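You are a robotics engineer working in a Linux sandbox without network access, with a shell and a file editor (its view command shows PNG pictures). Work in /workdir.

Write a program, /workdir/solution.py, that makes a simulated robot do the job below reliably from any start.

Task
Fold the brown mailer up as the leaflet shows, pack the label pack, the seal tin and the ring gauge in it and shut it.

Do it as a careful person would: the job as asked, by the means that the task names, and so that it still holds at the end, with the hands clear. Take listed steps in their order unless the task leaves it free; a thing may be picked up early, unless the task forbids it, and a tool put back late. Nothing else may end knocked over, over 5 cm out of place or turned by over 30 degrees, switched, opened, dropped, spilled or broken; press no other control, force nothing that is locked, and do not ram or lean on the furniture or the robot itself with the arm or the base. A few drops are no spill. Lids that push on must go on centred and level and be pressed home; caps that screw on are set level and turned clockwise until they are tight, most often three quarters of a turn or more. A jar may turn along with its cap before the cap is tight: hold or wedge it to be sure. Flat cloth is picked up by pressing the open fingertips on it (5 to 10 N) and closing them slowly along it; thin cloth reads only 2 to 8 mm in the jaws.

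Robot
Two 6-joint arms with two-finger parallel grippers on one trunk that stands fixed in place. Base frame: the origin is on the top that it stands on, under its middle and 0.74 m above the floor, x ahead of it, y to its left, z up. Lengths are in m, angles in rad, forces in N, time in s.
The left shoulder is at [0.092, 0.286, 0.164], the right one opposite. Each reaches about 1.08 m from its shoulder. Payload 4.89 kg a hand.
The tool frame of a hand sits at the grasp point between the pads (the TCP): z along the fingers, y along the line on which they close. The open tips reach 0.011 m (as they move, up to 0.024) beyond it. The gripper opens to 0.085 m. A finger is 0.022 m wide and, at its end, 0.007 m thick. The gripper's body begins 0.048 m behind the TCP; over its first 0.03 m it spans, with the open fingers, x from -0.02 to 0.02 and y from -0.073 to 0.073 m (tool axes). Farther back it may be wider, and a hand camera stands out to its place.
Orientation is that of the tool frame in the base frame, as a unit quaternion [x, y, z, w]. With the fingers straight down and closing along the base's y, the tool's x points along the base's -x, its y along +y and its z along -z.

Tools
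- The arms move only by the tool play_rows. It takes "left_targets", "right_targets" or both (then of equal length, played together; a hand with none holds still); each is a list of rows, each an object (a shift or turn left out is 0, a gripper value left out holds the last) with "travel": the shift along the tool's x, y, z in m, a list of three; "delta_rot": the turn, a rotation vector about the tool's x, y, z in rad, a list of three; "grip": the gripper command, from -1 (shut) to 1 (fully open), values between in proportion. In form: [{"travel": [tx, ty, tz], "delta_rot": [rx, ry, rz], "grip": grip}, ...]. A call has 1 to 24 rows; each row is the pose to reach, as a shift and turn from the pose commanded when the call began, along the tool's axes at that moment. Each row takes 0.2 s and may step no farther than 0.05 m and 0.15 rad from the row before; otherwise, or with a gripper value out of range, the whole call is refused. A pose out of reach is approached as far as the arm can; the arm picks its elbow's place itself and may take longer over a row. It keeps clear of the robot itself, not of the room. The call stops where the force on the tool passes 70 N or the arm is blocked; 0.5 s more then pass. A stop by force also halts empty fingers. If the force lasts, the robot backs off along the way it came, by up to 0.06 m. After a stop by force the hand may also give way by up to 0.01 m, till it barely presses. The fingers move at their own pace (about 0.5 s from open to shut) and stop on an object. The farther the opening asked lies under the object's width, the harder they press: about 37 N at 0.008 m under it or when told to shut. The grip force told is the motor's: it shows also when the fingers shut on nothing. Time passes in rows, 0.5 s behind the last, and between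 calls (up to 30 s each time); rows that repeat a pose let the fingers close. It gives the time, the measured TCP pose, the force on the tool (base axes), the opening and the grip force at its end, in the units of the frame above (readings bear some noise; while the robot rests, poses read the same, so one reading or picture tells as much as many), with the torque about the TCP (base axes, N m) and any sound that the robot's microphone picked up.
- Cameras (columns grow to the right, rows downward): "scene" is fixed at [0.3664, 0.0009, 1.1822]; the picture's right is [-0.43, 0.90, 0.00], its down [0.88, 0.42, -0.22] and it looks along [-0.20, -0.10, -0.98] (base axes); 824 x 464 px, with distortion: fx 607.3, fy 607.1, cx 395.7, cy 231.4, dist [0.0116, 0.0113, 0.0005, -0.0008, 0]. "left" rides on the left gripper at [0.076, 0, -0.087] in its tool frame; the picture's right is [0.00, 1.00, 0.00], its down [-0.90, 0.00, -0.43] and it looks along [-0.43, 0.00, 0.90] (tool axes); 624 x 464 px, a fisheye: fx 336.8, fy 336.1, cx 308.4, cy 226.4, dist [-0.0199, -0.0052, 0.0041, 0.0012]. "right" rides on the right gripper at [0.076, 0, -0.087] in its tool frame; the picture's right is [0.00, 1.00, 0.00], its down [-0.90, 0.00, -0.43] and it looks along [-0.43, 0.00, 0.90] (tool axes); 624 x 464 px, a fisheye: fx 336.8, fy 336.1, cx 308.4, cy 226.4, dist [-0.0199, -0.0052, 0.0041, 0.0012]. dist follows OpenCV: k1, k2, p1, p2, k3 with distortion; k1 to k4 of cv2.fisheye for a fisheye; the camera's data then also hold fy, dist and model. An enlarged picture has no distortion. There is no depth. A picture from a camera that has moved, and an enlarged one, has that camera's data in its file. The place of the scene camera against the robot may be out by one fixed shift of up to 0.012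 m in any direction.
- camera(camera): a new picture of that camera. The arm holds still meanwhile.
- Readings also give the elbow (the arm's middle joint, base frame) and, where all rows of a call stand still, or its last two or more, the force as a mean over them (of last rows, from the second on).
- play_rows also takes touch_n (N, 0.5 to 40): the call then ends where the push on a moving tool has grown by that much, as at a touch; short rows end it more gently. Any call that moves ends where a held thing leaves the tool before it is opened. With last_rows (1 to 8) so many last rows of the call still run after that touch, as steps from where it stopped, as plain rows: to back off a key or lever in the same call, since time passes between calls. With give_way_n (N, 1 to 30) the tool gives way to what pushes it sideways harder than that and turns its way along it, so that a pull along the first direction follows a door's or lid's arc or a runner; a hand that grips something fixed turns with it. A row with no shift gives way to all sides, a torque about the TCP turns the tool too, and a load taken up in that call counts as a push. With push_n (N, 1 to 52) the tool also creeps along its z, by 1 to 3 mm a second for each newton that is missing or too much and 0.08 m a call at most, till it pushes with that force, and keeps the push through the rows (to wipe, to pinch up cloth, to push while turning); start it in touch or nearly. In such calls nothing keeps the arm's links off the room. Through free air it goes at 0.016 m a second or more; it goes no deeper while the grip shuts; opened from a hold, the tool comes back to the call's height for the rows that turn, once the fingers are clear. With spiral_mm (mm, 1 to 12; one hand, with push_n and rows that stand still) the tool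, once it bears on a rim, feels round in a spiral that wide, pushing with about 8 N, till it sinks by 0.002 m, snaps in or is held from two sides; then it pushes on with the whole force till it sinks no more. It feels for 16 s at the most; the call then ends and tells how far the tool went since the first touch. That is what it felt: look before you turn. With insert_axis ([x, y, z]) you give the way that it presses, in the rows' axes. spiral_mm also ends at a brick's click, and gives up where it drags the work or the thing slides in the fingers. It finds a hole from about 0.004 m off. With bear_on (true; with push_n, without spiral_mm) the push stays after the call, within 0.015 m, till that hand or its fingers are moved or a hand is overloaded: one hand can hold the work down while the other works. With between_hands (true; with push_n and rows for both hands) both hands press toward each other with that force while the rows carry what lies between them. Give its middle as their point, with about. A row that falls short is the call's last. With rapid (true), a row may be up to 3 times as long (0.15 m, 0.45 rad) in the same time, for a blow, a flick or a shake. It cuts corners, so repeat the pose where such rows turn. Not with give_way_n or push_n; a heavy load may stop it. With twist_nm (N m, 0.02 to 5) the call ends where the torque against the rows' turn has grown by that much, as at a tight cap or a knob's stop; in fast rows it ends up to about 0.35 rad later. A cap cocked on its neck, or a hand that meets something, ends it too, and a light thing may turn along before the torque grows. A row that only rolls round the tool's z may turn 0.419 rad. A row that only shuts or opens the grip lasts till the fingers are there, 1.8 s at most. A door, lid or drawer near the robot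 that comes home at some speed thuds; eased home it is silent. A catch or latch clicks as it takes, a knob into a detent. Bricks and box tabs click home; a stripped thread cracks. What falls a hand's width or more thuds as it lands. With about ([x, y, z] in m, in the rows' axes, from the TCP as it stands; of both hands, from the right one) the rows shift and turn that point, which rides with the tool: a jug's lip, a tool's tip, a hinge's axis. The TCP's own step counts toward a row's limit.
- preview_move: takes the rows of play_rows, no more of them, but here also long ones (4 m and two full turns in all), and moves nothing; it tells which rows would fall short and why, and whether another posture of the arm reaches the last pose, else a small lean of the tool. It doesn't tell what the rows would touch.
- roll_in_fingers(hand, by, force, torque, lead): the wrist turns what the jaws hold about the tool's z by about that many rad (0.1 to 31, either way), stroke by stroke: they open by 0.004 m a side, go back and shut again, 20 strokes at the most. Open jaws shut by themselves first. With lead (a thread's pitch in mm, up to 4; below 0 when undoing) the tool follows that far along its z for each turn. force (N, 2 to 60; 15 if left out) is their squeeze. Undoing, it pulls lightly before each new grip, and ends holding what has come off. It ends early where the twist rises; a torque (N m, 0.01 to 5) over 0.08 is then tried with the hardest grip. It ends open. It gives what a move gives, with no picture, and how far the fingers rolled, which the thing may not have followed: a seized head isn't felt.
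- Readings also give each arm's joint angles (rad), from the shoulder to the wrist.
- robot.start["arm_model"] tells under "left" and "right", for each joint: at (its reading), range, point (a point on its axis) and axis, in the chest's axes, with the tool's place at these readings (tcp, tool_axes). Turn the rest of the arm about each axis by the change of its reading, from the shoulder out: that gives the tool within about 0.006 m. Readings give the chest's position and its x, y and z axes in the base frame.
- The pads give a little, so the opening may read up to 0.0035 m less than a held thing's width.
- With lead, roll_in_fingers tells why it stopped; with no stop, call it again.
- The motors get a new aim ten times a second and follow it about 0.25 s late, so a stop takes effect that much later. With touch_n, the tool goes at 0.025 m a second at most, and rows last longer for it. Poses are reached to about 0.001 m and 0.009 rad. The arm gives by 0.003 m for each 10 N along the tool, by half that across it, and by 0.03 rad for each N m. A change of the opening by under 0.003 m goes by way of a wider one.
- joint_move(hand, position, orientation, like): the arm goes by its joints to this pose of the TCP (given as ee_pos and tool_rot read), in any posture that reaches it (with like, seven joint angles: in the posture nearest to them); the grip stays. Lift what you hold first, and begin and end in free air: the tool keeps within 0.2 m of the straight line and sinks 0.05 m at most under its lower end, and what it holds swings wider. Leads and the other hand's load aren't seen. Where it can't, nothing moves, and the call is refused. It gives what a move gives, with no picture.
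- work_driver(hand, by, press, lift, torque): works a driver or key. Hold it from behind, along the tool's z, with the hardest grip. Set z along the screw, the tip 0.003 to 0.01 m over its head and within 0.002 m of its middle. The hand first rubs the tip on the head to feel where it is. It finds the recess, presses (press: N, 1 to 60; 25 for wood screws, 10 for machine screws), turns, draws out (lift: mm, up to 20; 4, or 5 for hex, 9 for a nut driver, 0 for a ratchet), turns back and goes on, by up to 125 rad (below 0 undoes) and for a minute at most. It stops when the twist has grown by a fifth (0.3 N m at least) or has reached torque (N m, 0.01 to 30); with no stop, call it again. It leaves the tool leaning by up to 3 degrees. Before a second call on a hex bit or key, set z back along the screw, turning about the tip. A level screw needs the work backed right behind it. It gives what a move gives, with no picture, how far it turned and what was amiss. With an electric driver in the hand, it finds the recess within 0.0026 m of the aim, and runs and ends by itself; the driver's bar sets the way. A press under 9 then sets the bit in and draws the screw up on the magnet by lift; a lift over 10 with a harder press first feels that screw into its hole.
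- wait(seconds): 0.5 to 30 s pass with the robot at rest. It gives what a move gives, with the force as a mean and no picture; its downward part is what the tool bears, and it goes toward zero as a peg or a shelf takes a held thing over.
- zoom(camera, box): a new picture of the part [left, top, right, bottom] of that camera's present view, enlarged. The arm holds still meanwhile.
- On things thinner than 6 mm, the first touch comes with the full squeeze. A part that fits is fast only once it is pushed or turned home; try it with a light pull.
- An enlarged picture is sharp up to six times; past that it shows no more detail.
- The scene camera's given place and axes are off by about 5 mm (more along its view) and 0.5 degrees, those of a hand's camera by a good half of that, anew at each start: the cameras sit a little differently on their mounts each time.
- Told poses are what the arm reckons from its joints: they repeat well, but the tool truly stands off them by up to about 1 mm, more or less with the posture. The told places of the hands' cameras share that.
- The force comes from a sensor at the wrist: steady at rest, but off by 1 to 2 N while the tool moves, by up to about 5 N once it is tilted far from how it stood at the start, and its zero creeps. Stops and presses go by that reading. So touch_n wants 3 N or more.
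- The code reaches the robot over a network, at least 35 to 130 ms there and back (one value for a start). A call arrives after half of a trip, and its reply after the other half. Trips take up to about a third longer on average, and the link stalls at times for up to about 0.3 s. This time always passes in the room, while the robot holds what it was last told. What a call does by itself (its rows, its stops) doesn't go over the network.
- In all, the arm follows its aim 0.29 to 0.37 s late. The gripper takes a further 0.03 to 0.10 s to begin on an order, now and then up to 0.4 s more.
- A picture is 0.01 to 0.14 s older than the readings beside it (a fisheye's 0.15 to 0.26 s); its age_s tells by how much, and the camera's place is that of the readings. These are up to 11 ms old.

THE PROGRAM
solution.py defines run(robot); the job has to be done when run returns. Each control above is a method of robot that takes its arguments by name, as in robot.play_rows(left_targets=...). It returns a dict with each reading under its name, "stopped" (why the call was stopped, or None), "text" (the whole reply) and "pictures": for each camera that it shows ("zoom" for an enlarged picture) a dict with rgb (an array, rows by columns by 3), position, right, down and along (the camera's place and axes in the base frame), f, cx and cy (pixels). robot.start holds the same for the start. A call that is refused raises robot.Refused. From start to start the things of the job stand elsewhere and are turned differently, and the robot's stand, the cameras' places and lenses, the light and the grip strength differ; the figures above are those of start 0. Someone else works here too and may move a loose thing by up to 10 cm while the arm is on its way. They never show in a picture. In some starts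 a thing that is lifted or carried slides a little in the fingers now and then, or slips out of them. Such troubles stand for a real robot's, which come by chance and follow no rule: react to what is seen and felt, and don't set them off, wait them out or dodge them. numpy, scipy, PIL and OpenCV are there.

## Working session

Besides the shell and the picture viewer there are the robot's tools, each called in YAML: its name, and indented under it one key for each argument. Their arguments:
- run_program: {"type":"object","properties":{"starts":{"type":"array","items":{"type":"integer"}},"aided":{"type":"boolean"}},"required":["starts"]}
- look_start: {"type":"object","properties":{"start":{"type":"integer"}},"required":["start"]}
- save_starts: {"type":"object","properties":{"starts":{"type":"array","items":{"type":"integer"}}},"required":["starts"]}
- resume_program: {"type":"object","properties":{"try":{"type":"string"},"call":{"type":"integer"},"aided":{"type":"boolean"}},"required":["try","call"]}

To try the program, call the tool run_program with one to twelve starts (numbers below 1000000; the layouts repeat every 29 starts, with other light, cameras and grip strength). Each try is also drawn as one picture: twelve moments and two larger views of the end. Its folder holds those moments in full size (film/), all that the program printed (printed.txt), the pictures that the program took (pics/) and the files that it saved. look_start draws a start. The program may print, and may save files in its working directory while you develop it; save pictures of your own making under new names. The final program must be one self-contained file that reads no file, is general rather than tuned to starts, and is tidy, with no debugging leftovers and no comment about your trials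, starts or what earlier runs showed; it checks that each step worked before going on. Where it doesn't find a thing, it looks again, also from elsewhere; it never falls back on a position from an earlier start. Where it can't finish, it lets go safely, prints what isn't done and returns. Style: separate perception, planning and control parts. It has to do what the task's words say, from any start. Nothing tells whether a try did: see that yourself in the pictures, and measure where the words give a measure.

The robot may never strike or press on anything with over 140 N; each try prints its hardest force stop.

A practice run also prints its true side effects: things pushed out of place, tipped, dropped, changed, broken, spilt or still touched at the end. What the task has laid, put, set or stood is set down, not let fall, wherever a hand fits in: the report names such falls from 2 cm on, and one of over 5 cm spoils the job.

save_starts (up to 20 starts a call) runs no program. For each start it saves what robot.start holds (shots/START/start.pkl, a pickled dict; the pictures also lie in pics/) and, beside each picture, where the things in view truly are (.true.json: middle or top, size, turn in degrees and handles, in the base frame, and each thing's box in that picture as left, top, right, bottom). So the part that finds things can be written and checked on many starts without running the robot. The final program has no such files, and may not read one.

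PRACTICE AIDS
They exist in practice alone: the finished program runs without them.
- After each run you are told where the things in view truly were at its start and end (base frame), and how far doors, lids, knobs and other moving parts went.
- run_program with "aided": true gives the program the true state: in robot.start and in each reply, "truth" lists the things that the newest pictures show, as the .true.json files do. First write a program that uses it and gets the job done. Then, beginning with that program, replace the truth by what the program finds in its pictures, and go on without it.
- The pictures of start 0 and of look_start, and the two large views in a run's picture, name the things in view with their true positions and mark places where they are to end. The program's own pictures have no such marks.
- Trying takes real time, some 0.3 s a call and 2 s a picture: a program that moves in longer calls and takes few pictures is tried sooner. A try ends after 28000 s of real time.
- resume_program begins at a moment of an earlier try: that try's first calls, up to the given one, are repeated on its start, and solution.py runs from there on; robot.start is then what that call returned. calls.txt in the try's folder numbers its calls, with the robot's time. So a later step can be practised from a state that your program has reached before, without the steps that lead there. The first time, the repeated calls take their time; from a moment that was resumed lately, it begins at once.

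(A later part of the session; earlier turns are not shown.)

run_program:
  starts: [120,126,124,127,137,141,116,119,138,140,132,134]

```text
start 120: the program ran to its end; ended at 1024 s after 400 calls; force stops 0; side effects: none; picture: runs/050_start120/film.png
truly, at the start (base frame, m): brown mailer middle [0.317, 0.065, 0.002], turned 86.0 degrees; label pack middle [0.101, -0.305, 0.008], turned -175.0 degrees; brown mailer inside top [0.313, 0.065, 0.003], turned 86.0 degrees; ring gauge middle [0.295, 0.348, 0.008], turned -94.0 degrees; brown mailer front wall middle [0.406, 0.058, 0.002], turned to -0.0 degrees (shut 90.0, open 0.0); brown mailer left front ear middle [0.397, -0.057, 0.002], turned to -0.0 degrees (shut 90.0, open 0.0); brown mailer right inner wall middle [0.332, 0.264, 0.002], turned to 0.0 degrees (shut 90.0, open 0.0); brown mailer right front ear middle [0.414, 0.173, 0.002], turned to -0.0 degrees (shut 90.0, open 0.0); brown mailer right wall top middle [0.329, 0.228, 0.002], turned to 0.0 degrees (shut 90.0, open 0.0); brown mailer left outer wall middle [0.308, -0.062, 0.002], turned to -0.0 degrees (shut 90.0, open 0.0); brown mailer left wall top middle [0.305, -0.099, 0.002], turned to 0.0 degrees (shut 90.0, open 0.0); brown mailer right outer wall middle [0.326, 0.191, 0.002], turned to -0.0 degrees (shut 90.0, open 0.0); brown mailer left inner wall middle [0.302, -0.135, 0.002], turned to 0.0 degrees (shut 90.0, open 0.0)
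truly, at the end (base frame, m): brown mailer right wall top middle [0.361, 0.09, 0.069], turned to 80.9 degrees (shut 90.0, open 0.0); brown mailer right outer wall middle [0.361, 0.093, 0.035], turned to 89.7 degrees (shut 90.0, open 0.0); brown mailer right lid wing middle [0.36, 0.08, 0.041], turned to 93.1 degrees (shut 90.0, open 0.0); brown mailer right inner wall middle [0.361, 0.086, 0.037], turned to 98.4 degrees (shut 90.0, open 0.0); brown mailer lid middle [0.358, 0.0, 0.066], turned to 91.2 degrees (shut 90.0, open 0.0); brown mailer left wall top middle [0.354, -0.09, 0.069], turned to 80.2 degrees (shut 90.0, open 0.0); brown mailer front wall middle [0.415, -0.002, 0.035], turned to 88.8 degrees (shut 90.0, open 0.0); brown mailer tuck flap middle [0.412, -0.002, 0.034], turned to 88.4 degrees (shut 90.0, open 0.0); brown mailer left lid wing middle [0.353, -0.081, 0.041], turned to 91.8 degrees (shut 90.0, open 0.0); brown mailer left outer wall middle [0.354, -0.094, 0.035], turned to 89.7 degrees (shut 90.0, open 0.0); brown mailer left inner wall middle [0.355, -0.087, 0.037], turned to 99.1 degrees (shut 90.0, open 0.0); brown mailer back wall middle [0.302, 0.002, 0.035], turned to 91.1 degrees (shut 90.0, open 0.0)
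truly, parts that move: brown mailer front wall turns from 90 (shut) to 0 (open) degrees: -0 at the start, -0 to 141.1 on the way, 88.8 at the end; brown mailer left front ear turns from 90 (shut) to 0 (open) degrees: -0 at the start, -9.6 to 157.7 on the way, 89.5 at the end; brown mailer right inner wall turns from 90 (shut) to 0 (open) degrees: 0 at the start, 0 to 109.5 on the way, 98.4 at the end; brown mailer right front ear turns from 90 (shut) to 0 (open) degrees: -0 at the start, -9.6 to 157.8 on the way, 89.8 at the end; brown mailer right wall top turns from 90 (shut) to 0 (open) degrees: 0 at the start, -1.1 to 92 on the way, 80.9 at the end; brown mailer left outer wall turns from 90 (shut) to 0 (open) degrees: -0 at the start, -0 to 90.4 on the way, 89.7 at the end; brown mailer left wall top turns from 90 (shut) to 0 (open) degrees: 0 at the start, -0.8 to 91.3 on the way, 80.2 at the end; brown mailer right outer wall turns from 90 (shut) to 0 (open) degrees: -0 at the start, -0.1 to 90.4 on the way, 89.7 at the end
The mailer is folded, packed and shut.

start 126: the program ran to its end; ended at 1046 s after 437 calls; force stops 0; side effects: none; picture: runs/050_start126/film.png
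truly, at the start (base frame, m): brown mailer middle [0.171, -0.048, 0.002], turned 113.0 degrees; label pack middle [0.216, -0.361, 0.008], turned 118.0 degrees; brown mailer inside top [0.168, -0.049, 0.003], turned 113.0 degrees; seal tin middle [0.217, 0.239, 0.008], turned -147.0 degrees; ring gauge middle [0.293, 0.354, 0.008], turned -163.0 degrees; brown mailer left front ear middle [0.298, -0.119, 0.002], turned to -0.0 degrees (shut 90.0, open 0.0); brown mailer left inner wall middle [0.25, -0.232, 0.002], turned to 0.0 degrees (shut 90.0, open 0.0); brown mailer left wall top middle [0.236, -0.198, 0.002], turned to 0.0 degrees (shut 90.0, open 0.0); brown mailer left outer wall middle [0.221, -0.165, 0.002], turned to -0.0 degrees (shut 90.0, open 0.0); brown mailer front wall middle [0.254, -0.013, 0.002], turned to 0.0 degrees (shut 90.0, open 0.0)
truly, at the end (base frame, m): brown mailer right wall top middle [0.332, 0.09, 0.069], turned to 80.5 degrees (shut 90.0, open 0.0); brown mailer right outer wall middle [0.333, 0.093, 0.035], turned to 89.7 degrees (shut 90.0, open 0.0); brown mailer right lid wing middle [0.331, 0.081, 0.041], turned to 92.7 degrees (shut 90.0, open 0.0); brown mailer right inner wall middle [0.332, 0.086, 0.037], turned to 98.8 degrees (shut 90.0, open 0.0); brown mailer lid middle [0.33, 0.0, 0.066], turned to 91.2 degrees (shut 90.0, open 0.0); brown mailer front wall middle [0.387, -0.002, 0.035], turned to 89.0 degrees (shut 90.0, open 0.0); brown mailer tuck flap middle [0.384, -0.002, 0.034], turned to 88.4 degrees (shut 90.0, open 0.0); brown mailer left wall top middle [0.327, -0.09, 0.069], turned to 80.4 degrees (shut 90.0, open 0.0); brown mailer left lid wing middle [0.326, -0.081, 0.041], turned to 91.9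 degrees (shut 90.0, open 0.0); brown mailer left outer wall middle [0.327, -0.094, 0.035], turned to 89.7 degrees (shut 90.0, open 0.0); brown mailer back wall middle [0.274, 0.001, 0.035], turned to 91.1 degrees (shut 90.0, open 0.0); brown mailer left inner wall middle [0.327, -0.087, 0.037], turned to 98.9 degrees (shut 90.0, open 0.0)
truly, parts that move: brown mailer left front ear turns from 90 (shut) to 0 (open) degrees: -0 at the start, -9.4 to 154.4 on the way, 89.5 at the end; brown mailer left inner wall turns from 90 (shut) to 0 (open) degrees: 0 at the start, 0 to 110.2 on the way, 98.9 at the end; brown mailer left wall top turns from 90 (shut) to 0 (open) degrees: 0 at the start, -0.8 to 91 on the way, 80.4 at the end; brown mailer left outer wall turns from 90 (shut) to 0 (open) degrees: -0 at the start, -0 to 90.4 on the way, 89.7 at the end; brown mailer front wall turns from 90 (shut) to 0 (open) degrees: 0 at the start, 0 to 141 on the way, 89 at the end; brown mailer right front ear turns from 90 (shut) to 0 (open) degrees: -0 at the start, -9.4 to 155.5 on the way, 89.7 at the end; brown mailer right outer wall turns from 90 (shut) to 0 (open) degrees: -0 at the start, -0 to 90.4 on the way, 89.7 at the end; brown mailer back wall turns from 90 (shut) to 0 (open) degrees: -0 at the start, -0 to 139.8 on the way, 91.1 at the end
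The mailer is folded, packed and shut.

start 124: the program ran to its end; ended at 1017 s after 412 calls; force stops 0; side effects: none; picture: runs/050_start124/film.png
truly, at the start (base frame, m): brown mailer middle [0.172, 0.02, 0.002], turned 122.0 degrees; label pack middle [0.164, -0.237, 0.008], turned 44.0 degrees; brown mailer inside top [0.168, 0.018, 0.003], turned 122.0 degrees; seal tin middle [0.233, 0.259, 0.008], turned -43.0 degrees; ring gauge middle [0.275, 0.44, 0.008], turned -120.0 degrees; brown mailer left front ear middle [0.307, -0.031, 0.002], turned to -0.0 degrees (shut 90.0, open 0.0); brown mailer left inner wall middle [0.277, -0.15, 0.002], turned to 0.0 degrees (shut 90.0, open 0.0); brown mailer left wall top middle [0.258, -0.12, 0.002], turned to 0.0 degrees (shut 90.0, open 0.0); brown mailer front wall middle [0.248, 0.067, 0.002], turned to 0.0 degrees (shut 90.0, open 0.0); brown mailer left outer wall middle [0.238, -0.088, 0.002], turned to -0.0 degrees (shut 90.0, open 0.0)
truly, at the end (base frame, m): brown mailer middle [0.353, 0.0, 0.002], turned 89.0 degrees; brown mailer right wall top middle [0.355, 0.09, 0.069], turned to 81.4 degrees (shut 90.0, open 0.0); brown mailer right outer wall middle [0.355, 0.094, 0.035], turned to 89.7 degrees (shut 90.0, open 0.0); brown mailer right inner wall middle [0.355, 0.087, 0.037], turned to 98.0 degrees (shut 90.0, open 0.0); brown mailer lid middle [0.353, 0.0, 0.066], turned to 91.2 degrees (shut 90.0, open 0.0); brown mailer left wall top middle [0.352, -0.09, 0.069], turned to 83.2 degrees (shut 90.0, open 0.0); brown mailer front wall middle [0.41, -0.001, 0.035], turned to 88.9 degrees (shut 90.0, open 0.0); brown mailer tuck flap middle [0.407, -0.001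, 0.034], turned to 88.4 degrees (shut 90.0, open 0.0); brown mailer left lid wing middle [0.35, -0.081, 0.041], turned to 91.4 degrees (shut 90.0, open 0.0); brown mailer left outer wall middle [0.351, -0.093, 0.035], turned to 89.6 degrees (shut 90.0, open 0.0); brown mailer left inner wall middle [0.352, -0.086, 0.036], turned to 96.1 degrees (shut 90.0, open 0.0); brown mailer back wall middle [0.297, 0.001, 0.035], turned to 91.1 degrees (shut 90.0, open 0.0)
truly, parts that move: brown mailer left front ear turns from 90 (shut) to 0 (open) degrees: -0 at the start, -14.1 to 156.9 on the way, 89.5 at the end; brown mailer left inner wall turns from 90 (shut) to 0 (open) degrees: 0 at the start, 0 to 111.4 on the way, 96.1 at the end; brown mailer left wall top turns from 90 (shut) to 0 (open) degrees: 0 at the start, -0.8 to 92.6 on the way, 83.2 at the end; brown mailer front wall turns from 90 (shut) to 0 (open) degrees: 0 at the start, 0 to 143.2 on the way, 88.9 at the end; brown mailer left outer wall turns from 90 (shut) to 0 (open) degrees: -0 at the start, -0 to 90.4 on the way, 89.6 at the end; brown mailer right front ear turns from 90 (shut) to 0 (open) degrees: -0 at the start, -14.1 to 157 on the way, 89.7 at the end; brown mailer right outer wall turns from 90 (shut) to 0 (open) degrees: -0 at the start, -0.1 to 90.4 on the way, 89.7 at the end; brown mailer back wall turns from 90 (shut) to 0 (open) degrees: -0 at the start, -0 to 142.1 on the way, 91.1 at the end
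The mailer is folded, packed and shut.

start 127: the program ran to its end; ended at 1016 s after 420 calls; force stops 0; side effects: none; picture: runs/050_start127/film.png
truly, at the start (base frame, m): brown mailer middle [0.299, 0.096, 0.002], turned 100.0 degrees; label pack middle [0.091, -0.224, 0.008], turned -112.0 degrees; brown mailer inside top [0.295, 0.095, 0.003], turned 100.0 degrees; seal tin middle [0.331, 0.399, 0.008], turned -46.0 degrees; ring gauge middle [0.165, 0.331, 0.008], turned 40.0 degrees; brown mailer left front ear middle [0.407, -0.001, 0.002], turned to -0.0 degrees (shut 90.0, open 0.0); brown mailer front wall middle [0.387, 0.112, 0.002], turned to 0.0 degrees (shut 90.0, open 0.0); brown mailer left outer wall middle [0.322, -0.029, 0.002], turned to -0.0 degrees (shut 90.0, open 0.0); brown mailer left wall top middle [0.329, -0.065, 0.002], turned to 0.0 degrees (shut 90.0, open 0.0); brown mailer left inner wall middle [0.335, -0.101, 0.002], turned to 0.0 degrees (shut 90.0, open 0.0); brown mailer right inner wall middle [0.263, 0.293, 0.002], turned to 0.0 degrees (shut 90.0, open 0.0); brown mailer right wall top middle [0.27, 0.257, 0.002], turned to 0.0 degrees (shut 90.0, open 0.0); brown mailer right front ear middle [0.366, 0.225, 0.002], turned to -0.0 degrees (shut 90.0, open 0.0); brown mailer left back ear middle [0.233, -0.033, 0.002], turned to 0.0 degrees (shut 90.0, open 0.0); brown mailer right outer wall middle [0.276, 0.221, 0.002], turned to -0.0 degrees (shut 90.0, open 0.0); brown mailer back wall middle [0.211, 0.08, 0.002], turned to -0.0 degrees (shut 90.0, open 0.0)
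truly, at the end (base frame, m): brown mailer middle [0.348, 0.0, 0.002], turned 89.0 degrees; brown mailer right wall top middle [0.35, 0.09, 0.069], turned to 80.5 degrees (shut 90.0, open 0.0); brown mailer right outer wall middle [0.35, 0.094, 0.035], turned to 89.7 degrees (shut 90.0, open 0.0); brown mailer right inner wall middle [0.35, 0.086, 0.037], turned to 98.8 degrees (shut 90.0, open 0.0); brown mailer lid middle [0.348, 0.0, 0.066], turned to 91.2 degrees (shut 90.0, open 0.0); brown mailer left wall top middle [0.346, -0.09, 0.069], turned to 81.4 degrees (shut 90.0, open 0.0); brown mailer front wall middle [0.405, -0.001, 0.035], turned to 89.1 degrees (shut 90.0, open 0.0); brown mailer left lid wing middle [0.344, -0.081, 0.041], turned to 92.0 degrees (shut 90.0, open 0.0); brown mailer left outer wall middle [0.345, -0.093, 0.035], turned to 89.6 degrees (shut 90.0, open 0.0); brown mailer left inner wall middle [0.346, -0.086, 0.037], turned to 97.9 degrees (shut 90.0, open 0.0); brown mailer back wall middle [0.292, 0.001, 0.035], turned to 91.1 degrees (shut 90.0, open 0.0)
truly, parts that move: brown mailer left front ear turns from 90 (shut) to 0 (open) degrees: -0 at the start, -13.3 to 154.7 on the way, 89.5 at the end; brown mailer front wall turns from 90 (shut) to 0 (open) degrees: 0 at the start, 0 to 142.8 on the way, 89.1 at the end; brown mailer left outer wall turns from 90 (shut) to 0 (open) degrees: -0 at the start, -0 to 90.4 on the way, 89.6 at the end; brown mailer left wall top turns from 90 (shut) to 0 (open) degrees: 0 at the start, -0.8 to 91.8 on the way, 81.4 at the end; brown mailer left inner wall turns from 90 (shut) to 0 (open) degrees: 0 at the start, 0 to 110.1 on the way, 97.9 at the end; brown mailer right inner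 wall turns from 90 (shut) to 0 (open) degrees: 0 at the start, 0 to 103.6 on the way, 98.8 at the end; brown mailer right wall top turns from 90 (shut) to 0 (open) degrees: 0 at the start, -1 to 91.7 on the way, 80.5 at the end; brown mailer right front ear turns from 90 (shut) to 0 (open) degrees: -0 at the start, -13.3 to 156.5 on the way, 89.8 at the end
moving the ring gauge aside: the fingers missed the ring gauge
The mailer is folded, packed and shut.

start 137: the program ran to its end; ended at 998 s after 411 calls; force stops 0; side effects: none; picture: runs/050_start137/film.png
truly, at the start (base frame, m): brown mailer middle [0.278, -0.013, 0.002], turned 67.0 degrees; label pack middle [0.258, -0.383, 0.008], turned 117.0 degrees; brown mailer inside top [0.275, -0.011, 0.003], turned 67.0 degrees; seal tin middle [0.241, 0.363, 0.008], turned -114.0 degrees; ring gauge middle [0.155, 0.237, 0.008], turned -119.0 degrees; brown mailer front wall middle [0.361, -0.049, 0.002], turned to 0.0 degrees (shut 90.0, open 0.0); brown mailer left front ear middle [0.314, -0.154, 0.002], turned to -0.0 degrees (shut 90.0, open 0.0); brown mailer right front ear middle [0.406, 0.057, 0.002], turned to -0.0 degrees (shut 90.0, open 0.0)
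truly, at the end (base frame, m): brown mailer right wall top middle [0.355, 0.091, 0.069], turned to 81.2 degrees (shut 90.0, open 0.0); brown mailer right front ear middle [0.388, 0.09, 0.034], turned to 89.6 degrees (shut 90.0, open 0.0); brown mailer right outer wall middle [0.355, 0.094, 0.035], turned to 89.7 degrees (shut 90.0, open 0.0); brown mailer right inner wall middle [0.355, 0.087, 0.037], turned to 98.1 degrees (shut 90.0, open 0.0); brown mailer lid middle [0.354, 0.0, 0.066], turned to 91.2 degrees (shut 90.0, open 0.0); brown mailer left wall top middle [0.353, -0.09, 0.069], turned to 80.0 degrees (shut 90.0, open 0.0); brown mailer front wall middle [0.412, 0.0, 0.035], turned to 88.2 degrees (shut 90.0, open 0.0); brown mailer tuck flap middle [0.408, 0.0, 0.034], turned to 88.4 degrees (shut 90.0, open 0.0); brown mailer left lid wing middle [0.352, -0.081, 0.041], turned to 91.1 degrees (shut 90.0, open 0.0); brown mailer left outer wall middle [0.353, -0.093, 0.035], turned to 89.7 degrees (shut 90.0, open 0.0); brown mailer left inner wall middle [0.353, -0.086, 0.037], turned to 99.3 degrees (shut 90.0, open 0.0); brown mailer back wall middle [0.298, 0.001, 0.035], turned to 91.1 degrees (shut 90.0, open 0.0)
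truly, parts that move: brown mailer front wall turns from 90 (shut) to 0 (open) degrees: 0 at the start, 0 to 142.5 on the way, 88.2 at the end; brown mailer left front ear turns from 90 (shut) to 0 (open) degrees: -0 at the start, -12.6 to 156.8 on the way, 89.5 at the end; brown mailer right front ear turns from 90 (shut) to 0 (open) degrees: -0 at the start, -12.6 to 156.7 on the way, 89.6 at the end; brown mailer right inner wall turns from 90 (shut) to 0 (open) degrees: 0 at the start, 0 to 106.2 on the way, 98.1 at the end; brown mailer right wall top turns from 90 (shut) to 0 (open) degrees: 0 at the start, -1 to 92.4 on the way, 81.2 at the end; brown mailer right back ear turns from 90 (shut) to 0 (open) degrees: 0 at the start, -11.2 to 154.2 on the way, 89.5 at the end; brown mailer right outer wall turns from 90 (shut) to 0 (open) degrees: -0 at the start, -0 to 90.4 on the way, 89.7 at the end; brown mailer left inner wall turns from 90 (shut) to 0 (open) degrees: 0 at the start, 0 to 111.3 on the way, 99.3 at the end
The mailer is folded, packed and shut.

start 141: the program ran to its end; ended at 988 s after 386 calls; force stops 0; side effects: none; picture: runs/050_start141/film.png
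truly, at the start (base frame, m): brown mailer middle [0.251, -0.017, 0.002], turned 69.0 degrees; label pack middle [0.251, -0.439, 0.008], turned 82.0 degrees; brown mailer inside top [0.248, -0.016, 0.003], turned 69.0 degrees; seal tin middle [0.168, 0.269, 0.008], turned -92.0 degrees; ring gauge middle [0.26, 0.265, 0.008], turned -96.0 degrees; brown mailer right inner wall middle [0.323, 0.17, 0.002], turned to 0.0 degrees (shut 90.0, open 0.0); brown mailer right front ear middle [0.375, 0.058, 0.002], turned to -0.0 degrees (shut 90.0, open 0.0); brown mailer right wall top middle [0.31, 0.136, 0.002], turned to 0.0 degrees (shut 90.0, open 0.0); brown mailer right outer wall middle [0.297, 0.101, 0.002], turned to -0.0 degrees (shut 90.0, open 0.0); brown mailer left front ear middle [0.293, -0.156, 0.002], turned to -0.0 degrees (shut 90.0, open 0.0); brown mailer front wall middle [0.335, -0.049, 0.002], turned to 0.0 degrees (shut 90.0, open 0.0); brown mailer right back ear middle [0.21, 0.122, 0.002], turned to 0.0 degrees (shut 90.0, open 0.0)
truly, at the end (base frame, m): brown mailer middle [0.377, 0.001, 0.002], turned 89.0 degrees; brown mailer right wall top middle [0.379, 0.092, 0.069], turned to 80.1 degrees (shut 90.0, open 0.0); brown mailer right outer wall middle [0.379, 0.095, 0.035], turned to 89.7 degrees (shut 90.0, open 0.0); brown mailer right inner wall middle [0.378, 0.088, 0.037], turned to 99.2 degrees (shut 90.0, open 0.0); brown mailer lid middle [0.377, 0.001, 0.066], turned to 91.3 degrees (shut 90.0, open 0.0); brown mailer left wall top middle [0.375, -0.089, 0.069], turned to 81.0 degrees (shut 90.0, open 0.0); brown mailer front wall middle [0.434, 0.0, 0.035], turned to 88.9 degrees (shut 90.0, open 0.0); brown mailer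 tuck flap middle [0.431, 0.0, 0.034], turned to 88.4 degrees (shut 90.0, open 0.0); brown mailer left front ear middle [0.407, -0.089, 0.034], turned to 89.5 degrees (shut 90.0, open 0.0); brown mailer left lid wing middle [0.374, -0.08, 0.041], turned to 91.6 degrees (shut 90.0, open 0.0); brown mailer left outer wall middle [0.375, -0.092, 0.035], turned to 89.7 degrees (shut 90.0, open 0.0); brown mailer left inner wall middle [0.375, -0.085, 0.037], turned to 98.3 degrees (shut 90.0, open 0.0); brown mailer back wall middle [0.321, 0.002, 0.035], turned to 91.1 degrees (shut 90.0, open 0.0)
truly, parts that move: brown mailer right inner wall turns from 90 (shut) to 0 (open) degrees: 0 at the start, 0 to 110.5 on the way, 99.2 at the end; brown mailer right front ear turns from 90 (shut) to 0 (open) degrees: -0 at the start, -13.8 to 157.7 on the way, 89.8 at the end; brown mailer right wall top turns from 90 (shut) to 0 (open) degrees: 0 at the start, -0.9 to 92.4 on the way, 80.1 at the end; brown mailer right outer wall turns from 90 (shut) to 0 (open) degrees: -0 at the start, -0.2 to 90.4 on the way, 89.7 at the end; brown mailer left front ear turns from 90 (shut) to 0 (open) degrees: -0 at the start, -13.8 to 155.5 on the way, 89.5 at the end; brown mailer front wall turns from 90 (shut) to 0 (open) degrees: 0 at the start, 0 to 143 on the way, 88.9 at the end; brown mailer right back ear turns from 90 (shut) to 0 (open) degrees: 0 at the start, -5.8 to 156.5 on the way, 89.9 at the end; brown mailer left inner wall turns from 90 (shut) to 0 (open) degrees: 0 at the start, -0.1 to 110.5 on the way, 98.3 at the end
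The mailer is folded, packed and shut.

start 116: the program ran to its end; ended at 1050 s after 404 calls; force stops 0; side effects: none; picture: runs/050_start116/film.png
truly, at the start (base frame, m): brown mailer middle [0.198, -0.028, 0.002], turned 64.0 degrees; label pack middle [0.263, -0.337, 0.008], turned -101.0 degrees; brown mailer inside top [0.194, -0.026, 0.003], turned 64.0 degrees; seal tin middle [0.245, 0.311, 0.008], turned -179.0 degrees; ring gauge middle [0.006, 0.213, 0.008], turned 114.0 degrees; brown mailer front wall middle [0.278, -0.068, 0.002], turned to 0.0 degrees (shut 90.0, open 0.0); brown mailer left front ear middle [0.226, -0.171, 0.002], turned to -0.0 degrees (shut 90.0, open 0.0); brown mailer right front ear middle [0.328, 0.036, 0.002], turned to -0.0 degrees (shut 90.0, open 0.0); brown mailer right inner wall middle [0.286, 0.151, 0.002], turned to 0.0 degrees (shut 90.0, open 0.0)
truly, at the end (base frame, m): brown mailer right wall top middle [0.335, 0.088, 0.069], turned to 81.0 degrees (shut 90.0, open 0.0); brown mailer right outer wall middle [0.336, 0.092, 0.035], turned to 89.7 degrees (shut 90.0, open 0.0); brown mailer right inner wall middle [0.335, 0.085, 0.037], turned to 98.3 degrees (shut 90.0, open 0.0); brown mailer lid middle [0.333, -0.002, 0.066], turned to 91.2 degrees (shut 90.0, open 0.0); brown mailer front wall middle [0.391, -0.003, 0.035], turned to 89.0 degrees (shut 90.0, open 0.0); brown mailer tuck flap middle [0.387, -0.003, 0.034], turned to 88.4 degrees (shut 90.0, open 0.0); brown mailer left wall top middle [0.332, -0.092, 0.069], turned to 81.0 degrees (shut 90.0, open 0.0); brown mailer left lid wing middle [0.33, -0.083, 0.041], turned to 91.6 degrees (shut 90.0, open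 0.0); brown mailer left outer wall middle [0.331, -0.095, 0.035], turned to 89.7 degrees (shut 90.0, open 0.0); brown mailer left inner wall middle [0.332, -0.088, 0.037], turned to 98.3 degrees (shut 90.0, open 0.0); brown mailer back wall middle [0.278, -0.001, 0.035], turned to 91.1 degrees (shut 90.0, open 0.0)
truly, parts that move: brown mailer front wall turns from 90 (shut) to 0 (open) degrees: 0 at the start, 0 to 142.4 on the way, 89 at the end; brown mailer left front ear turns from 90 (shut) to 0 (open) degrees: -0 at the start, -12.5 to 157.7 on the way, 89.5 at the end; brown mailer right front ear turns from 90 (shut) to 0 (open) degrees: -0 at the start, -12.5 to 155.3 on the way, 89.5 at the end; brown mailer right inner wall turns from 90 (shut) to 0 (open) degrees: 0 at the start, 0 to 110.2 on the way, 98.3 at the end; brown mailer right wall top turns from 90 (shut) to 0 (open) degrees: 0 at the start, -1 to 92 on the way, 81 at the end; brown mailer right outer wall turns from 90 (shut) to 0 (open) degrees: -0 at the start, -0 to 90.4 on the way, 89.7 at the end; brown mailer right back ear turns from 90 (shut) to 0 (open) degrees: 0 at the start, -10.6 to 157.4 on the way, 89.5 at the end; brown mailer back wall turns from 90 (shut) to 0 (open) degrees: -0 at the start, -0 to 141.2 on the way, 91.1 at the end
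The mailer is folded, packed and shut.

start 119: the program ran to its end; ended at 993 s after 419 calls; force stops 0; side effects: none; picture: runs/050_start119/film.png
truly, at the start (base frame, m): brown mailer middle [0.247, 0.05, 0.002], turned 108.0 degrees; label pack middle [0.03, -0.262, 0.008], turned -70.0 degrees; brown mailer inside top [0.244, 0.049, 0.003], turned 108.0 degrees; seal tin middle [0.04, 0.196, 0.008], turned 89.0 degrees; ring gauge middle [0.232, 0.312, 0.008], turned -70.0 degrees; brown mailer left front ear middle [0.367, -0.032, 0.002], turned to -0.0 degrees (shut 90.0, open 0.0); brown mailer front wall middle [0.333, 0.078, 0.002], turned to 0.0 degrees (shut 90.0, open 0.0); brown mailer left outer wall middle [0.286, -0.07, 0.002], turned to 0.0 degrees (shut 90.0, open 0.0); brown mailer left wall top middle [0.298, -0.105, 0.002], turned to 0.0 degrees (shut 90.0, open 0.0); brown mailer left inner wall middle [0.309, -0.14, 0.002], turned to 0.0 degrees (shut 90.0, open 0.0); brown mailer right front ear middle [0.296, 0.187, 0.002], turned to -0.0 degrees (shut 90.0, open 0.0); brown mailer left back ear middle [0.198, -0.086, 0.002], turned to 0.0 degrees (shut 90.0, open 0.0); brown mailer right outer wall middle [0.208, 0.171, 0.002], turned to 0.0 degrees (shut 90.0, open 0.0); brown mailer back wall middle [0.162, 0.023, 0.002], turned to -0.0 degrees (shut 90.0, open 0.0); brown mailer right wall top middle [0.197, 0.206, 0.002], turned to 0.0 degrees (shut 90.0, open 0.0)
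truly, at the end (base frame, m): brown mailer right wall top middle [0.332, 0.09, 0.069], turned to 81.1 degrees (shut 90.0, open 0.0); brown mailer right outer wall middle [0.332, 0.093, 0.035], turned to 89.7 degrees (shut 90.0, open 0.0); brown mailer right inner wall middle [0.331, 0.086, 0.037], turned to 98.3 degrees (shut 90.0, open 0.0); brown mailer lid middle [0.328, 0.0, 0.066], turned to 91.3 degrees (shut 90.0, open 0.0); brown mailer front wall middle [0.386, -0.002, 0.035], turned to 89.1 degrees (shut 90.0, open 0.0); brown mailer tuck flap middle [0.383, -0.002, 0.034], turned to 88.4 degrees (shut 90.0, open 0.0); brown mailer left wall top middle [0.326, -0.09, 0.069], turned to 80.5 degrees (shut 90.0, open 0.0); brown mailer back wall middle [0.273, 0.002, 0.035], turned to 91.1 degrees (shut 90.0, open 0.0); brown mailer left lid wing middle [0.325, -0.082, 0.041], turned to 90.7 degrees (shut 90.0, open 0.0); brown mailer left outer wall middle [0.326, -0.093, 0.035], turned to 89.7 degrees (shut 90.0, open 0.0); brown mailer left inner wall middle [0.326, -0.086, 0.037], turned to 98.8 degrees (shut 90.0, open 0.0)
truly, parts that move: brown mailer left front ear turns from 90 (shut) to 0 (open) degrees: -0 at the start, -10.9 to 156.1 on the way, 89.5 at the end; brown mailer front wall turns from 90 (shut) to 0 (open) degrees: 0 at the start, 0 to 141.7 on the way, 89.1 at the end; brown mailer left outer wall turns from 90 (shut) to 0 (open) degrees: 0 at the start, 0 to 90.4 on the way, 89.7 at the end; brown mailer left wall top turns from 90 (shut) to 0 (open) degrees: 0 at the start, -0.8 to 92 on the way, 80.5 at the end; brown mailer left inner wall turns from 90 (shut) to 0 (open) degrees: 0 at the start, 0 to 110.5 on the way, 98.8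 at the end; brown mailer right front ear turns from 90 (shut) to 0 (open) degrees: -0 at the start, -10.9 to 157.8 on the way, 90 at the end; brown mailer left back ear turns from 90 (shut) to 0 (open) degrees: 0 at the start, -9.2 to 154 on the way, 89.5 at the end; brown mailer right outer wall turns from 90 (shut) to 0 (open) degrees: 0 at the start, 0 to 90.4 on the way, 89.7 at the end
The mailer is folded, packed and shut.

start 138: the program ran to its end; ended at 847 s after 339 calls; force stops 0; side effects: none; picture: runs/050_start138/film.png
truly, at the start (base frame, m): brown mailer middle [0.194, -0.115, 0.002], turned 106.0 degrees; label pack middle [0.197, -0.435, 0.008], turned -141.0 degrees; brown mailer inside top [0.19, -0.116, 0.003], turned 106.0 degrees; seal tin middle [0.206, 0.215, 0.008], turned 26.0 degrees; ring gauge middle [0.026, 0.229, 0.008], turned -94.0 degrees
truly, at the end (base frame, m): brown mailer middle [0.326, 0.036, 0.002], turned 83.0 degrees; label pack middle [0.324, -0.014, 0.011], turned 179.0 degrees; brown mailer inside top [0.322, 0.036, 0.003], turned 83.0 degrees; seal tin middle [0.272, 0.299, 0.008], turned 41.0 degrees; ring gauge middle [0.026, 0.229, 0.008], turned -94.0 degrees; brown mailer right lid wing middle [0.284, 0.148, 0.124], turned to 0.5 degrees (shut 90.0, open 0.0); brown mailer tuck flap middle [0.272, 0.042, 0.208], turned to -0.0 degrees (shut 90.0, open 0.0); brown mailer right wall top middle [0.337, 0.125, 0.069], turned to 81.5 degrees (shut 90.0, open 0.0); brown mailer left lid wing middle [0.259, -0.064, 0.123], turned to 1.0 degrees (shut 90.0, open 0.0); brown mailer left wall top middle [0.316, -0.054, 0.068], turned to 95.0 degrees (shut 90.0, open 0.0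); brown mailer right front ear middle [0.368, 0.121, 0.034], turned to 89.5 degrees (shut 90.0, open 0.0); brown mailer lid middle [0.271, 0.042, 0.124], turned to 0.3 degrees (shut 90.0, open 0.0); brown mailer right outer wall middle [0.337, 0.129, 0.035], turned to 89.6 degrees (shut 90.0, open 0.0); brown mailer right inner wall middle [0.336, 0.121, 0.037], turned to 97.8 degrees (shut 90.0, open 0.0); brown mailer left outer wall middle [0.315, -0.057, 0.035], turned to 89.6 degrees (shut 90.0, open 0.0); brown mailer left inner wall middle [0.316, -0.051, 0.035], turned to 85.4 degrees (shut 90.0, open 0.0)
truly, parts that move: brown mailer left inner wall turns from 90 (shut) to 0 (open) degrees: 0 at the start, 0 to 110.3 on the way, 85.4 at the end; brown mailer left wall top turns from 90 (shut) to 0 (open) degrees: 0 at the start, -0.8 to 95 on the way, 95 at the end; brown mailer left front ear turns from 90 (shut) to 0 (open) degrees: -0 at the start, -9.7 to 156.5 on the way, 89.5 at the end; brown mailer left outer wall turns from 90 (shut) to 0 (open) degrees: -0 at the start, -0 to 90.4 on the way, 89.6 at the end; brown mailer left back ear turns from 90 (shut) to 0 (open) degrees: 0 at the start, -9.1 to 155.6 on the way, 89.5 at the end; brown mailer front wall turns from 90 (shut) to 0 (open) degrees: 0 at the start, 0 to 141.1 on the way, 89.1 at the end; brown mailer right front ear turns from 90 (shut) to 0 (open) degrees: -0 at the start, -9.7 to 156.1 on the way, 89.5 at the end; brown mailer right outer wall turns from 90 (shut) to 0 (open) degrees: -0 at the start, -0.1 to 90.4 on the way, 89.6 at the end
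packing the label pack: no hand can move the label pack
packing the label pack: no hand can move the label pack
packing the label pack: no hand can move the label pack
packing the label pack: no hand can move the label pack
packing the label pack: no hand can move the label pack
Giving up: packing the label pack did not work. Not done: pack the label pack; pack the seal tin; pack the ring gauge; shut the mailer

start 140: the program ran to its end; ended at 1139 s after 457 calls; force stops 0; side effects: none; picture: runs/050_start140/film.png
truly, at the start (base frame, m): brown mailer middle [0.171, 0.26, 0.002], turned 85.0 degrees; label pack middle [0.111, -0.127, 0.008], turned -70.0 degrees; brown mailer inside top [0.167, 0.261, 0.003], turned 85.0 degrees; seal tin middle [0.157, 0.612, 0.008], turned -169.0 degrees; ring gauge middle [0.299, 0.478, 0.008], turned -73.0 degrees; brown mailer left front ear middle [0.251, 0.139, 0.002], turned to -0.0 degrees (shut 90.0, open 0.0); brown mailer front wall middle [0.261, 0.253, 0.002], turned to 0.0 degrees (shut 90.0, open 0.0); brown mailer left inner wall middle [0.156, 0.061, 0.002], turned to 0.0 degrees (shut 90.0, open 0.0); brown mailer left wall top middle [0.158, 0.097, 0.002], turned to 0.0 degrees (shut 90.0, open 0.0); brown mailer left outer wall middle [0.161, 0.134, 0.002], turned to -0.0 degrees (shut 90.0, open 0.0)
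truly, at the end (base frame, m): brown mailer middle [0.333, -0.001, 0.002], turned 88.0 degrees; brown mailer right wall top middle [0.337, 0.09, 0.069], turned to 81.5 degrees (shut 90.0, open 0.0); brown mailer right front ear middle [0.369, 0.088, 0.034], turned to 89.7 degrees (shut 90.0, open 0.0); brown mailer right outer wall middle [0.337, 0.093, 0.035], turned to 89.7 degrees (shut 90.0, open 0.0); brown mailer right inner wall middle [0.337, 0.086, 0.037], turned to 97.8 degrees (shut 90.0, open 0.0); brown mailer lid middle [0.333, 0.0, 0.066], turned to 91.2 degrees (shut 90.0, open 0.0); brown mailer front wall middle [0.391, -0.003, 0.035], turned to 88.4 degrees (shut 90.0, open 0.0); brown mailer tuck flap middle [0.387, -0.003, 0.034], turned to 88.4 degrees (shut 90.0, open 0.0); brown mailer left wall top middle [0.33, -0.091, 0.069], turned to 80.2 degrees (shut 90.0, open 0.0); brown mailer left front ear middle [0.362, -0.092, 0.034], turned to 89.5 degrees (shut 90.0, open 0.0); brown mailer left lid wing middle [0.329, -0.081, 0.041], turned to 92.2 degrees (shut 90.0, open 0.0); brown mailer left outer wall middle [0.33, -0.094, 0.035], turned to 89.7 degrees (shut 90.0, open 0.0); brown mailer left inner wall middle [0.33, -0.087, 0.037], turned to 99.1 degrees (shut 90.0, open 0.0); brown mailer back wall middle [0.278, 0.002, 0.035], turned to 91.1 degrees (shut 90.0, open 0.0)
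truly, parts that move: brown mailer left front ear turns from 90 (shut) to 0 (open) degrees: -0 at the start, -11.9 to 157.5 on the way, 89.5 at the end; brown mailer front wall turns from 90 (shut) to 0 (open) degrees: 0 at the start, 0 to 142.2 on the way, 88.4 at the end; brown mailer left inner wall turns from 90 (shut) to 0 (open) degrees: 0 at the start, 0 to 110.5 on the way, 99.1 at the end; brown mailer left wall top turns from 90 (shut) to 0 (open) degrees: 0 at the start, -0.9 to 92.4 on the way, 80.2 at the end; brown mailer left outer wall turns from 90 (shut) to 0 (open) degrees: -0 at the start, -0 to 90.4 on the way, 89.7 at the end; brown mailer right front ear turns from 90 (shut) to 0 (open) degrees: -0 at the start, -11.9 to 156.2 on the way, 89.7 at the end; brown mailer right outer wall turns from 90 (shut) to 0 (open) degrees: -0 at the start, -0 to 90.4 on the way, 89.7 at the end; brown mailer right wall top turns from 90 (shut) to 0 (open) degrees: 0 at the start, -0.9 to 92 on the way, 81.5 at the end
The mailer is folded, packed and shut.

start 132: the program ran to its end; ended at 1040 s after 429 calls; force stops 0; side effects: none; picture: runs/050_start132/film.png
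truly, at the start (base frame, m): brown mailer middle [0.331, -0.148, 0.002], turned 81.0 degrees; label pack middle [0.18, -0.611, 0.008], turned -157.0 degrees; brown mailer inside top [0.327, -0.147, 0.003], turned 81.0 degrees; seal tin middle [0.328, 0.189, 0.008], turned 92.0 degrees; ring gauge middle [0.15, 0.08, 0.008], turned 18.0 degrees; brown mailer right front ear middle [0.436, -0.047, 0.002], turned to -0.0 degrees (shut 90.0, open 0.0); brown mailer right inner wall middle [0.361, 0.05, 0.002], turned to 0.0 degrees (shut 90.0, open 0.0); brown mailer right wall top middle [0.356, 0.014, 0.002], turned to 0.0 degrees (shut 90.0, open 0.0); brown mailer left inner wall middle [0.301, -0.345, 0.002], turned to 0.0 degrees (shut 90.0, open 0.0); brown mailer right outer wall middle [0.35, -0.022, 0.002], turned to -0.0 degrees (shut 90.0, open 0.0); brown mailer front wall middle [0.42, -0.161, 0.002], turned to 0.0 degrees (shut 90.0, open 0.0); brown mailer left wall top middle [0.307, -0.31, 0.002], turned to 0.0 degrees (shut 90.0, open 0.0); brown mailer left front ear middle [0.402, -0.275, 0.002], turned to -0.0 degrees (shut 90.0, open 0.0); brown mailer left outer wall middle [0.312, -0.273, 0.002], turned to -0.0 degrees (shut 90.0, open 0.0); brown mailer right back ear middle [0.261, -0.021, 0.002], turned to 0.0 degrees (shut 90.0, open 0.0); brown mailer left back ear middle [0.226, -0.248, 0.002], turned to 0.0 degrees (shut 90.0, open 0.0)
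truly, at the end (base frame, m): brown mailer right wall top middle [0.379, 0.091, 0.069], turned to 80.6 degrees (shut 90.0, open 0.0); brown mailer right front ear middle [0.41, 0.09, 0.034], turned to 89.8 degrees (shut 90.0, open 0.0); brown mailer right outer wall middle [0.379, 0.094, 0.035], turned to 89.7 degrees (shut 90.0, open 0.0); brown mailer right inner wall middle [0.378, 0.087, 0.037], turned to 98.7 degrees (shut 90.0, open 0.0); brown mailer lid middle [0.378, 0.0, 0.066], turned to 91.3 degrees (shut 90.0, open 0.0); brown mailer left wall top middle [0.377, -0.09, 0.069], turned to 80.4 degrees (shut 90.0, open 0.0); brown mailer front wall middle [0.435, 0.0, 0.035], turned to 89.0 degrees (shut 90.0, open 0.0); brown mailer tuck flap middle [0.432, 0.0, 0.034], turned to 88.4 degrees (shut 90.0, open 0.0); brown mailer left lid wing middle [0.376, -0.081, 0.041], turned to 91.1 degrees (shut 90.0, open 0.0); brown mailer left outer wall middle [0.377, -0.093, 0.035], turned to 89.7 degrees (shut 90.0, open 0.0); brown mailer left inner wall middle [0.377, -0.086, 0.037], turned to 98.9 degrees (shut 90.0, open 0.0); brown mailer back wall middle [0.322, 0.001, 0.035], turned to 91.1 degrees (shut 90.0, open 0.0)
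truly, parts that move: brown mailer right front ear turns from 90 (shut) to 0 (open) degrees: -0 at the start, -13.2 to 155.9 on the way, 89.8 at the end; brown mailer right inner wall turns from 90 (shut) to 0 (open) degrees: 0 at the start, 0 to 110 on the way, 98.7 at the end; brown mailer right wall top turns from 90 (shut) to 0 (open) degrees: 0 at the start, -1.1 to 92.2 on the way, 80.6 at the end; brown mailer left inner wall turns from 90 (shut) to 0 (open) degrees: 0 at the start, -0.1 to 110.1 on the way, 98.9 at the end; brown mailer right outer wall turns from 90 (shut) to 0 (open) degrees: -0 at the start, -0 to 90.4 on the way, 89.7 at the end; brown mailer front wall turns from 90 (shut) to 0 (open) degrees: 0 at the start, 0 to 142.8 on the way, 89 at the end; brown mailer left wall top turns from 90 (shut) to 0 (open) degrees: 0 at the start, -0.8 to 92.8 on the way, 80.4 at the end; brown mailer left front ear turns from 90 (shut) to 0 (open) degrees: -0 at the start, -13.2 to 155.1 on the way, 89.5 at the end
The mailer is folded, packed and shut.

start 134: the program ran to its end; ended at 994 s after 391 calls; force stops 0; side effects: none; picture: runs/050_start134/film.png
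truly, at the start (base frame, m): brown mailer middle [0.241, 0.039, 0.002], turned 115.0 degrees; label pack middle [0.219, -0.343, 0.008], turned -34.0 degrees; brown mailer inside top [0.237, 0.037, 0.003], turned 115.0 degrees; seal tin middle [0.226, 0.381, 0.008], turned -141.0 degrees; ring gauge middle [0.349, 0.27, 0.008], turned -28.0 degrees; brown mailer left front ear middle [0.37, -0.028, 0.002], turned to -0.0 degrees (shut 90.0, open 0.0); brown mailer left inner wall middle [0.325, -0.143, 0.002], turned to 0.0 degrees (shut 90.0, open 0.0); brown mailer left wall top middle [0.31, -0.11, 0.002], turned to 0.0 degrees (shut 90.0, open 0.0); brown mailer right front ear middle [0.273, 0.181, 0.002], turned to -0.0 degrees (shut 90.0, open 0.0); brown mailer left outer wall middle [0.294, -0.076, 0.002], turned to -0.0 degrees (shut 90.0, open 0.0); brown mailer front wall middle [0.322, 0.077, 0.002], turned to 0.0 degrees (shut 90.0, open 0.0)
truly, at the end (base frame, m): brown mailer right wall top middle [0.355, 0.05, 0.069], turned to 82.1 degrees (shut 90.0, open 0.0); brown mailer right outer wall middle [0.355, 0.053, 0.035], turned to 89.6 degrees (shut 90.0, open 0.0); brown mailer right inner wall middle [0.355, 0.046, 0.037], turned to 97.2 degrees (shut 90.0, open 0.0); brown mailer lid middle [0.352, -0.04, 0.066], turned to 91.3 degrees (shut 90.0, open 0.0); brown mailer left wall top middle [0.349, -0.131, 0.069], turned to 80.2 degrees (shut 90.0, open 0.0); brown mailer front wall middle [0.409, -0.042, 0.035], turned to 88.9 degrees (shut 90.0, open 0.0); brown mailer tuck flap middle [0.406, -0.042, 0.034], turned to 88.4 degrees (shut 90.0, open 0.0); brown mailer left lid wing middle [0.348, -0.122, 0.041], turned to 91.7 degrees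 (shut 90.0, open 0.0); brown mailer left outer wall middle [0.349, -0.134, 0.035], turned to 89.7 degrees (shut 90.0, open 0.0); brown mailer left inner wall middle [0.35, -0.127, 0.037], turned to 99.1 degrees (shut 90.0, open 0.0); brown mailer back wall middle [0.296, -0.039, 0.035], turned to 91.1 degrees (shut 90.0, open 0.0)
truly, parts that move: brown mailer left front ear turns from 90 (shut) to 0 (open) degrees: -0 at the start, -11.3 to 156.2 on the way, 89.5 at the end; brown mailer left inner wall turns from 90 (shut) to 0 (open) degrees: 0 at the start, 0 to 110.1 on the way, 99.1 at the end; brown mailer left wall top turns from 90 (shut) to 0 (open) degrees: 0 at the start, -1.2 to 91.7 on the way, 80.2 at the end; brown mailer right front ear turns from 90 (shut) to 0 (open) degrees: -0 at the start, -11.3 to 156.1 on the way, 89.5 at the end; brown mailer left outer wall turns from 90 (shut) to 0 (open) degrees: -0 at the start, -0.1 to 90.4 on the way, 89.7 at the end; brown mailer front wall turns from 90 (shut) to 0 (open) degrees: 0 at the start, 0 to 141.9 on the way, 88.9 at the end; brown mailer right inner wall turns from 90 (shut) to 0 (open) degrees: 0 at the start, 0 to 110 on the way, 97.2 at the end; brown mailer right wall top turns from 90 (shut) to 0 (open) degrees: 0 at the start, -0.8 to 93.1 on the way, 82.1 at the end
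The mailer is folded, packed and shut.
```

```bash
cd /workdir; ls runs/050_start138 runs/050_start138/pics | tail -30; cat runs/050_start138/printed.txt; tail -60 runs/050_start138/calls.txt | cut -c1-200
```

```text
350_right.json
350_right.png
353_left.json
353_left.png
355_right.json
355_right.png
358_right.json
358_right.png
361_left.json
361_left.png
363_right.json
363_right.png
367_right.json
367_right.png
370_left.json
370_left.png
372_right.json
372_right.png
375_right.json
375_right.png
378_left.json
378_left.png
380_right.json
380_right.png
383_right.json
383_right.png
386_left.json
386_left.png
388_right.json
388_right.png
packing the label pack: no hand can move the label pack
packing the label pack: no hand can move the label pack
packing the label pack: no hand can move the label pack
packing the label pack: no hand can move the label pack
packing the label pack: no hand can move the label pack
Giving up: packing the label pack did not work. Not done: pack the label pack; pack the seal tin; pack the ring gauge; shut the mailer
280 733.1 s camera
281 735.5 s play_rows
282 737.5 s play_rows
283 738.9 s play_rows
284 744.5 s play_rows
285 747.1 s play_rows
286 749.1 s play_rows
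287 750.5 s play_rows
288 751.7 s play_rows
289 753.5 s play_rows
290 754.6 s wait
291 754.7 s camera
292 760.8 s play_rows
293 765.1 s play_rows
294 768.8 s play_rows
295 769.9 s wait
296 770.0 s camera
297 771.2 s wait
298 771.4 s camera
299 773.2 s play_rows
300 778.5 s play_rows
301 779.6 s wait
302 779.8 s camera
303 784.3 s play_rows
304 786.0 s wait
305 786.2 s camera
306 787.4 s wait
307 787.5 s camera
308 793.7 s play_rows
309 794.8 s wait
310 795.0 s camera
311 799.3 s play_rows
312 800.9 s wait
313 801.0 s camera
314 802.2 s wait
315 802.3 s camera
316 808.3 s play_rows
317 809.4 s wait
318 809.5 s camera
319 814.0 s play_rows
320 815.7 s wait
321 815.8 s camera
322 817.0 s wait
323 817.1 s camera
324 822.8 s play_rows
325 823.9 s wait
326 824.0 s camera
327 828.7 s play_rows
328 830.3 s wait
329 830.4 s camera
330 831.6 s wait
331 831.7 s camera
332 837.7 s play_rows
333 838.8 s wait
334 838.9 s camera
335 843.5 s play_rows
336 845.1 s wait
337 845.2 s camera
338 846.4 s wait
339 846.5 s camera
```

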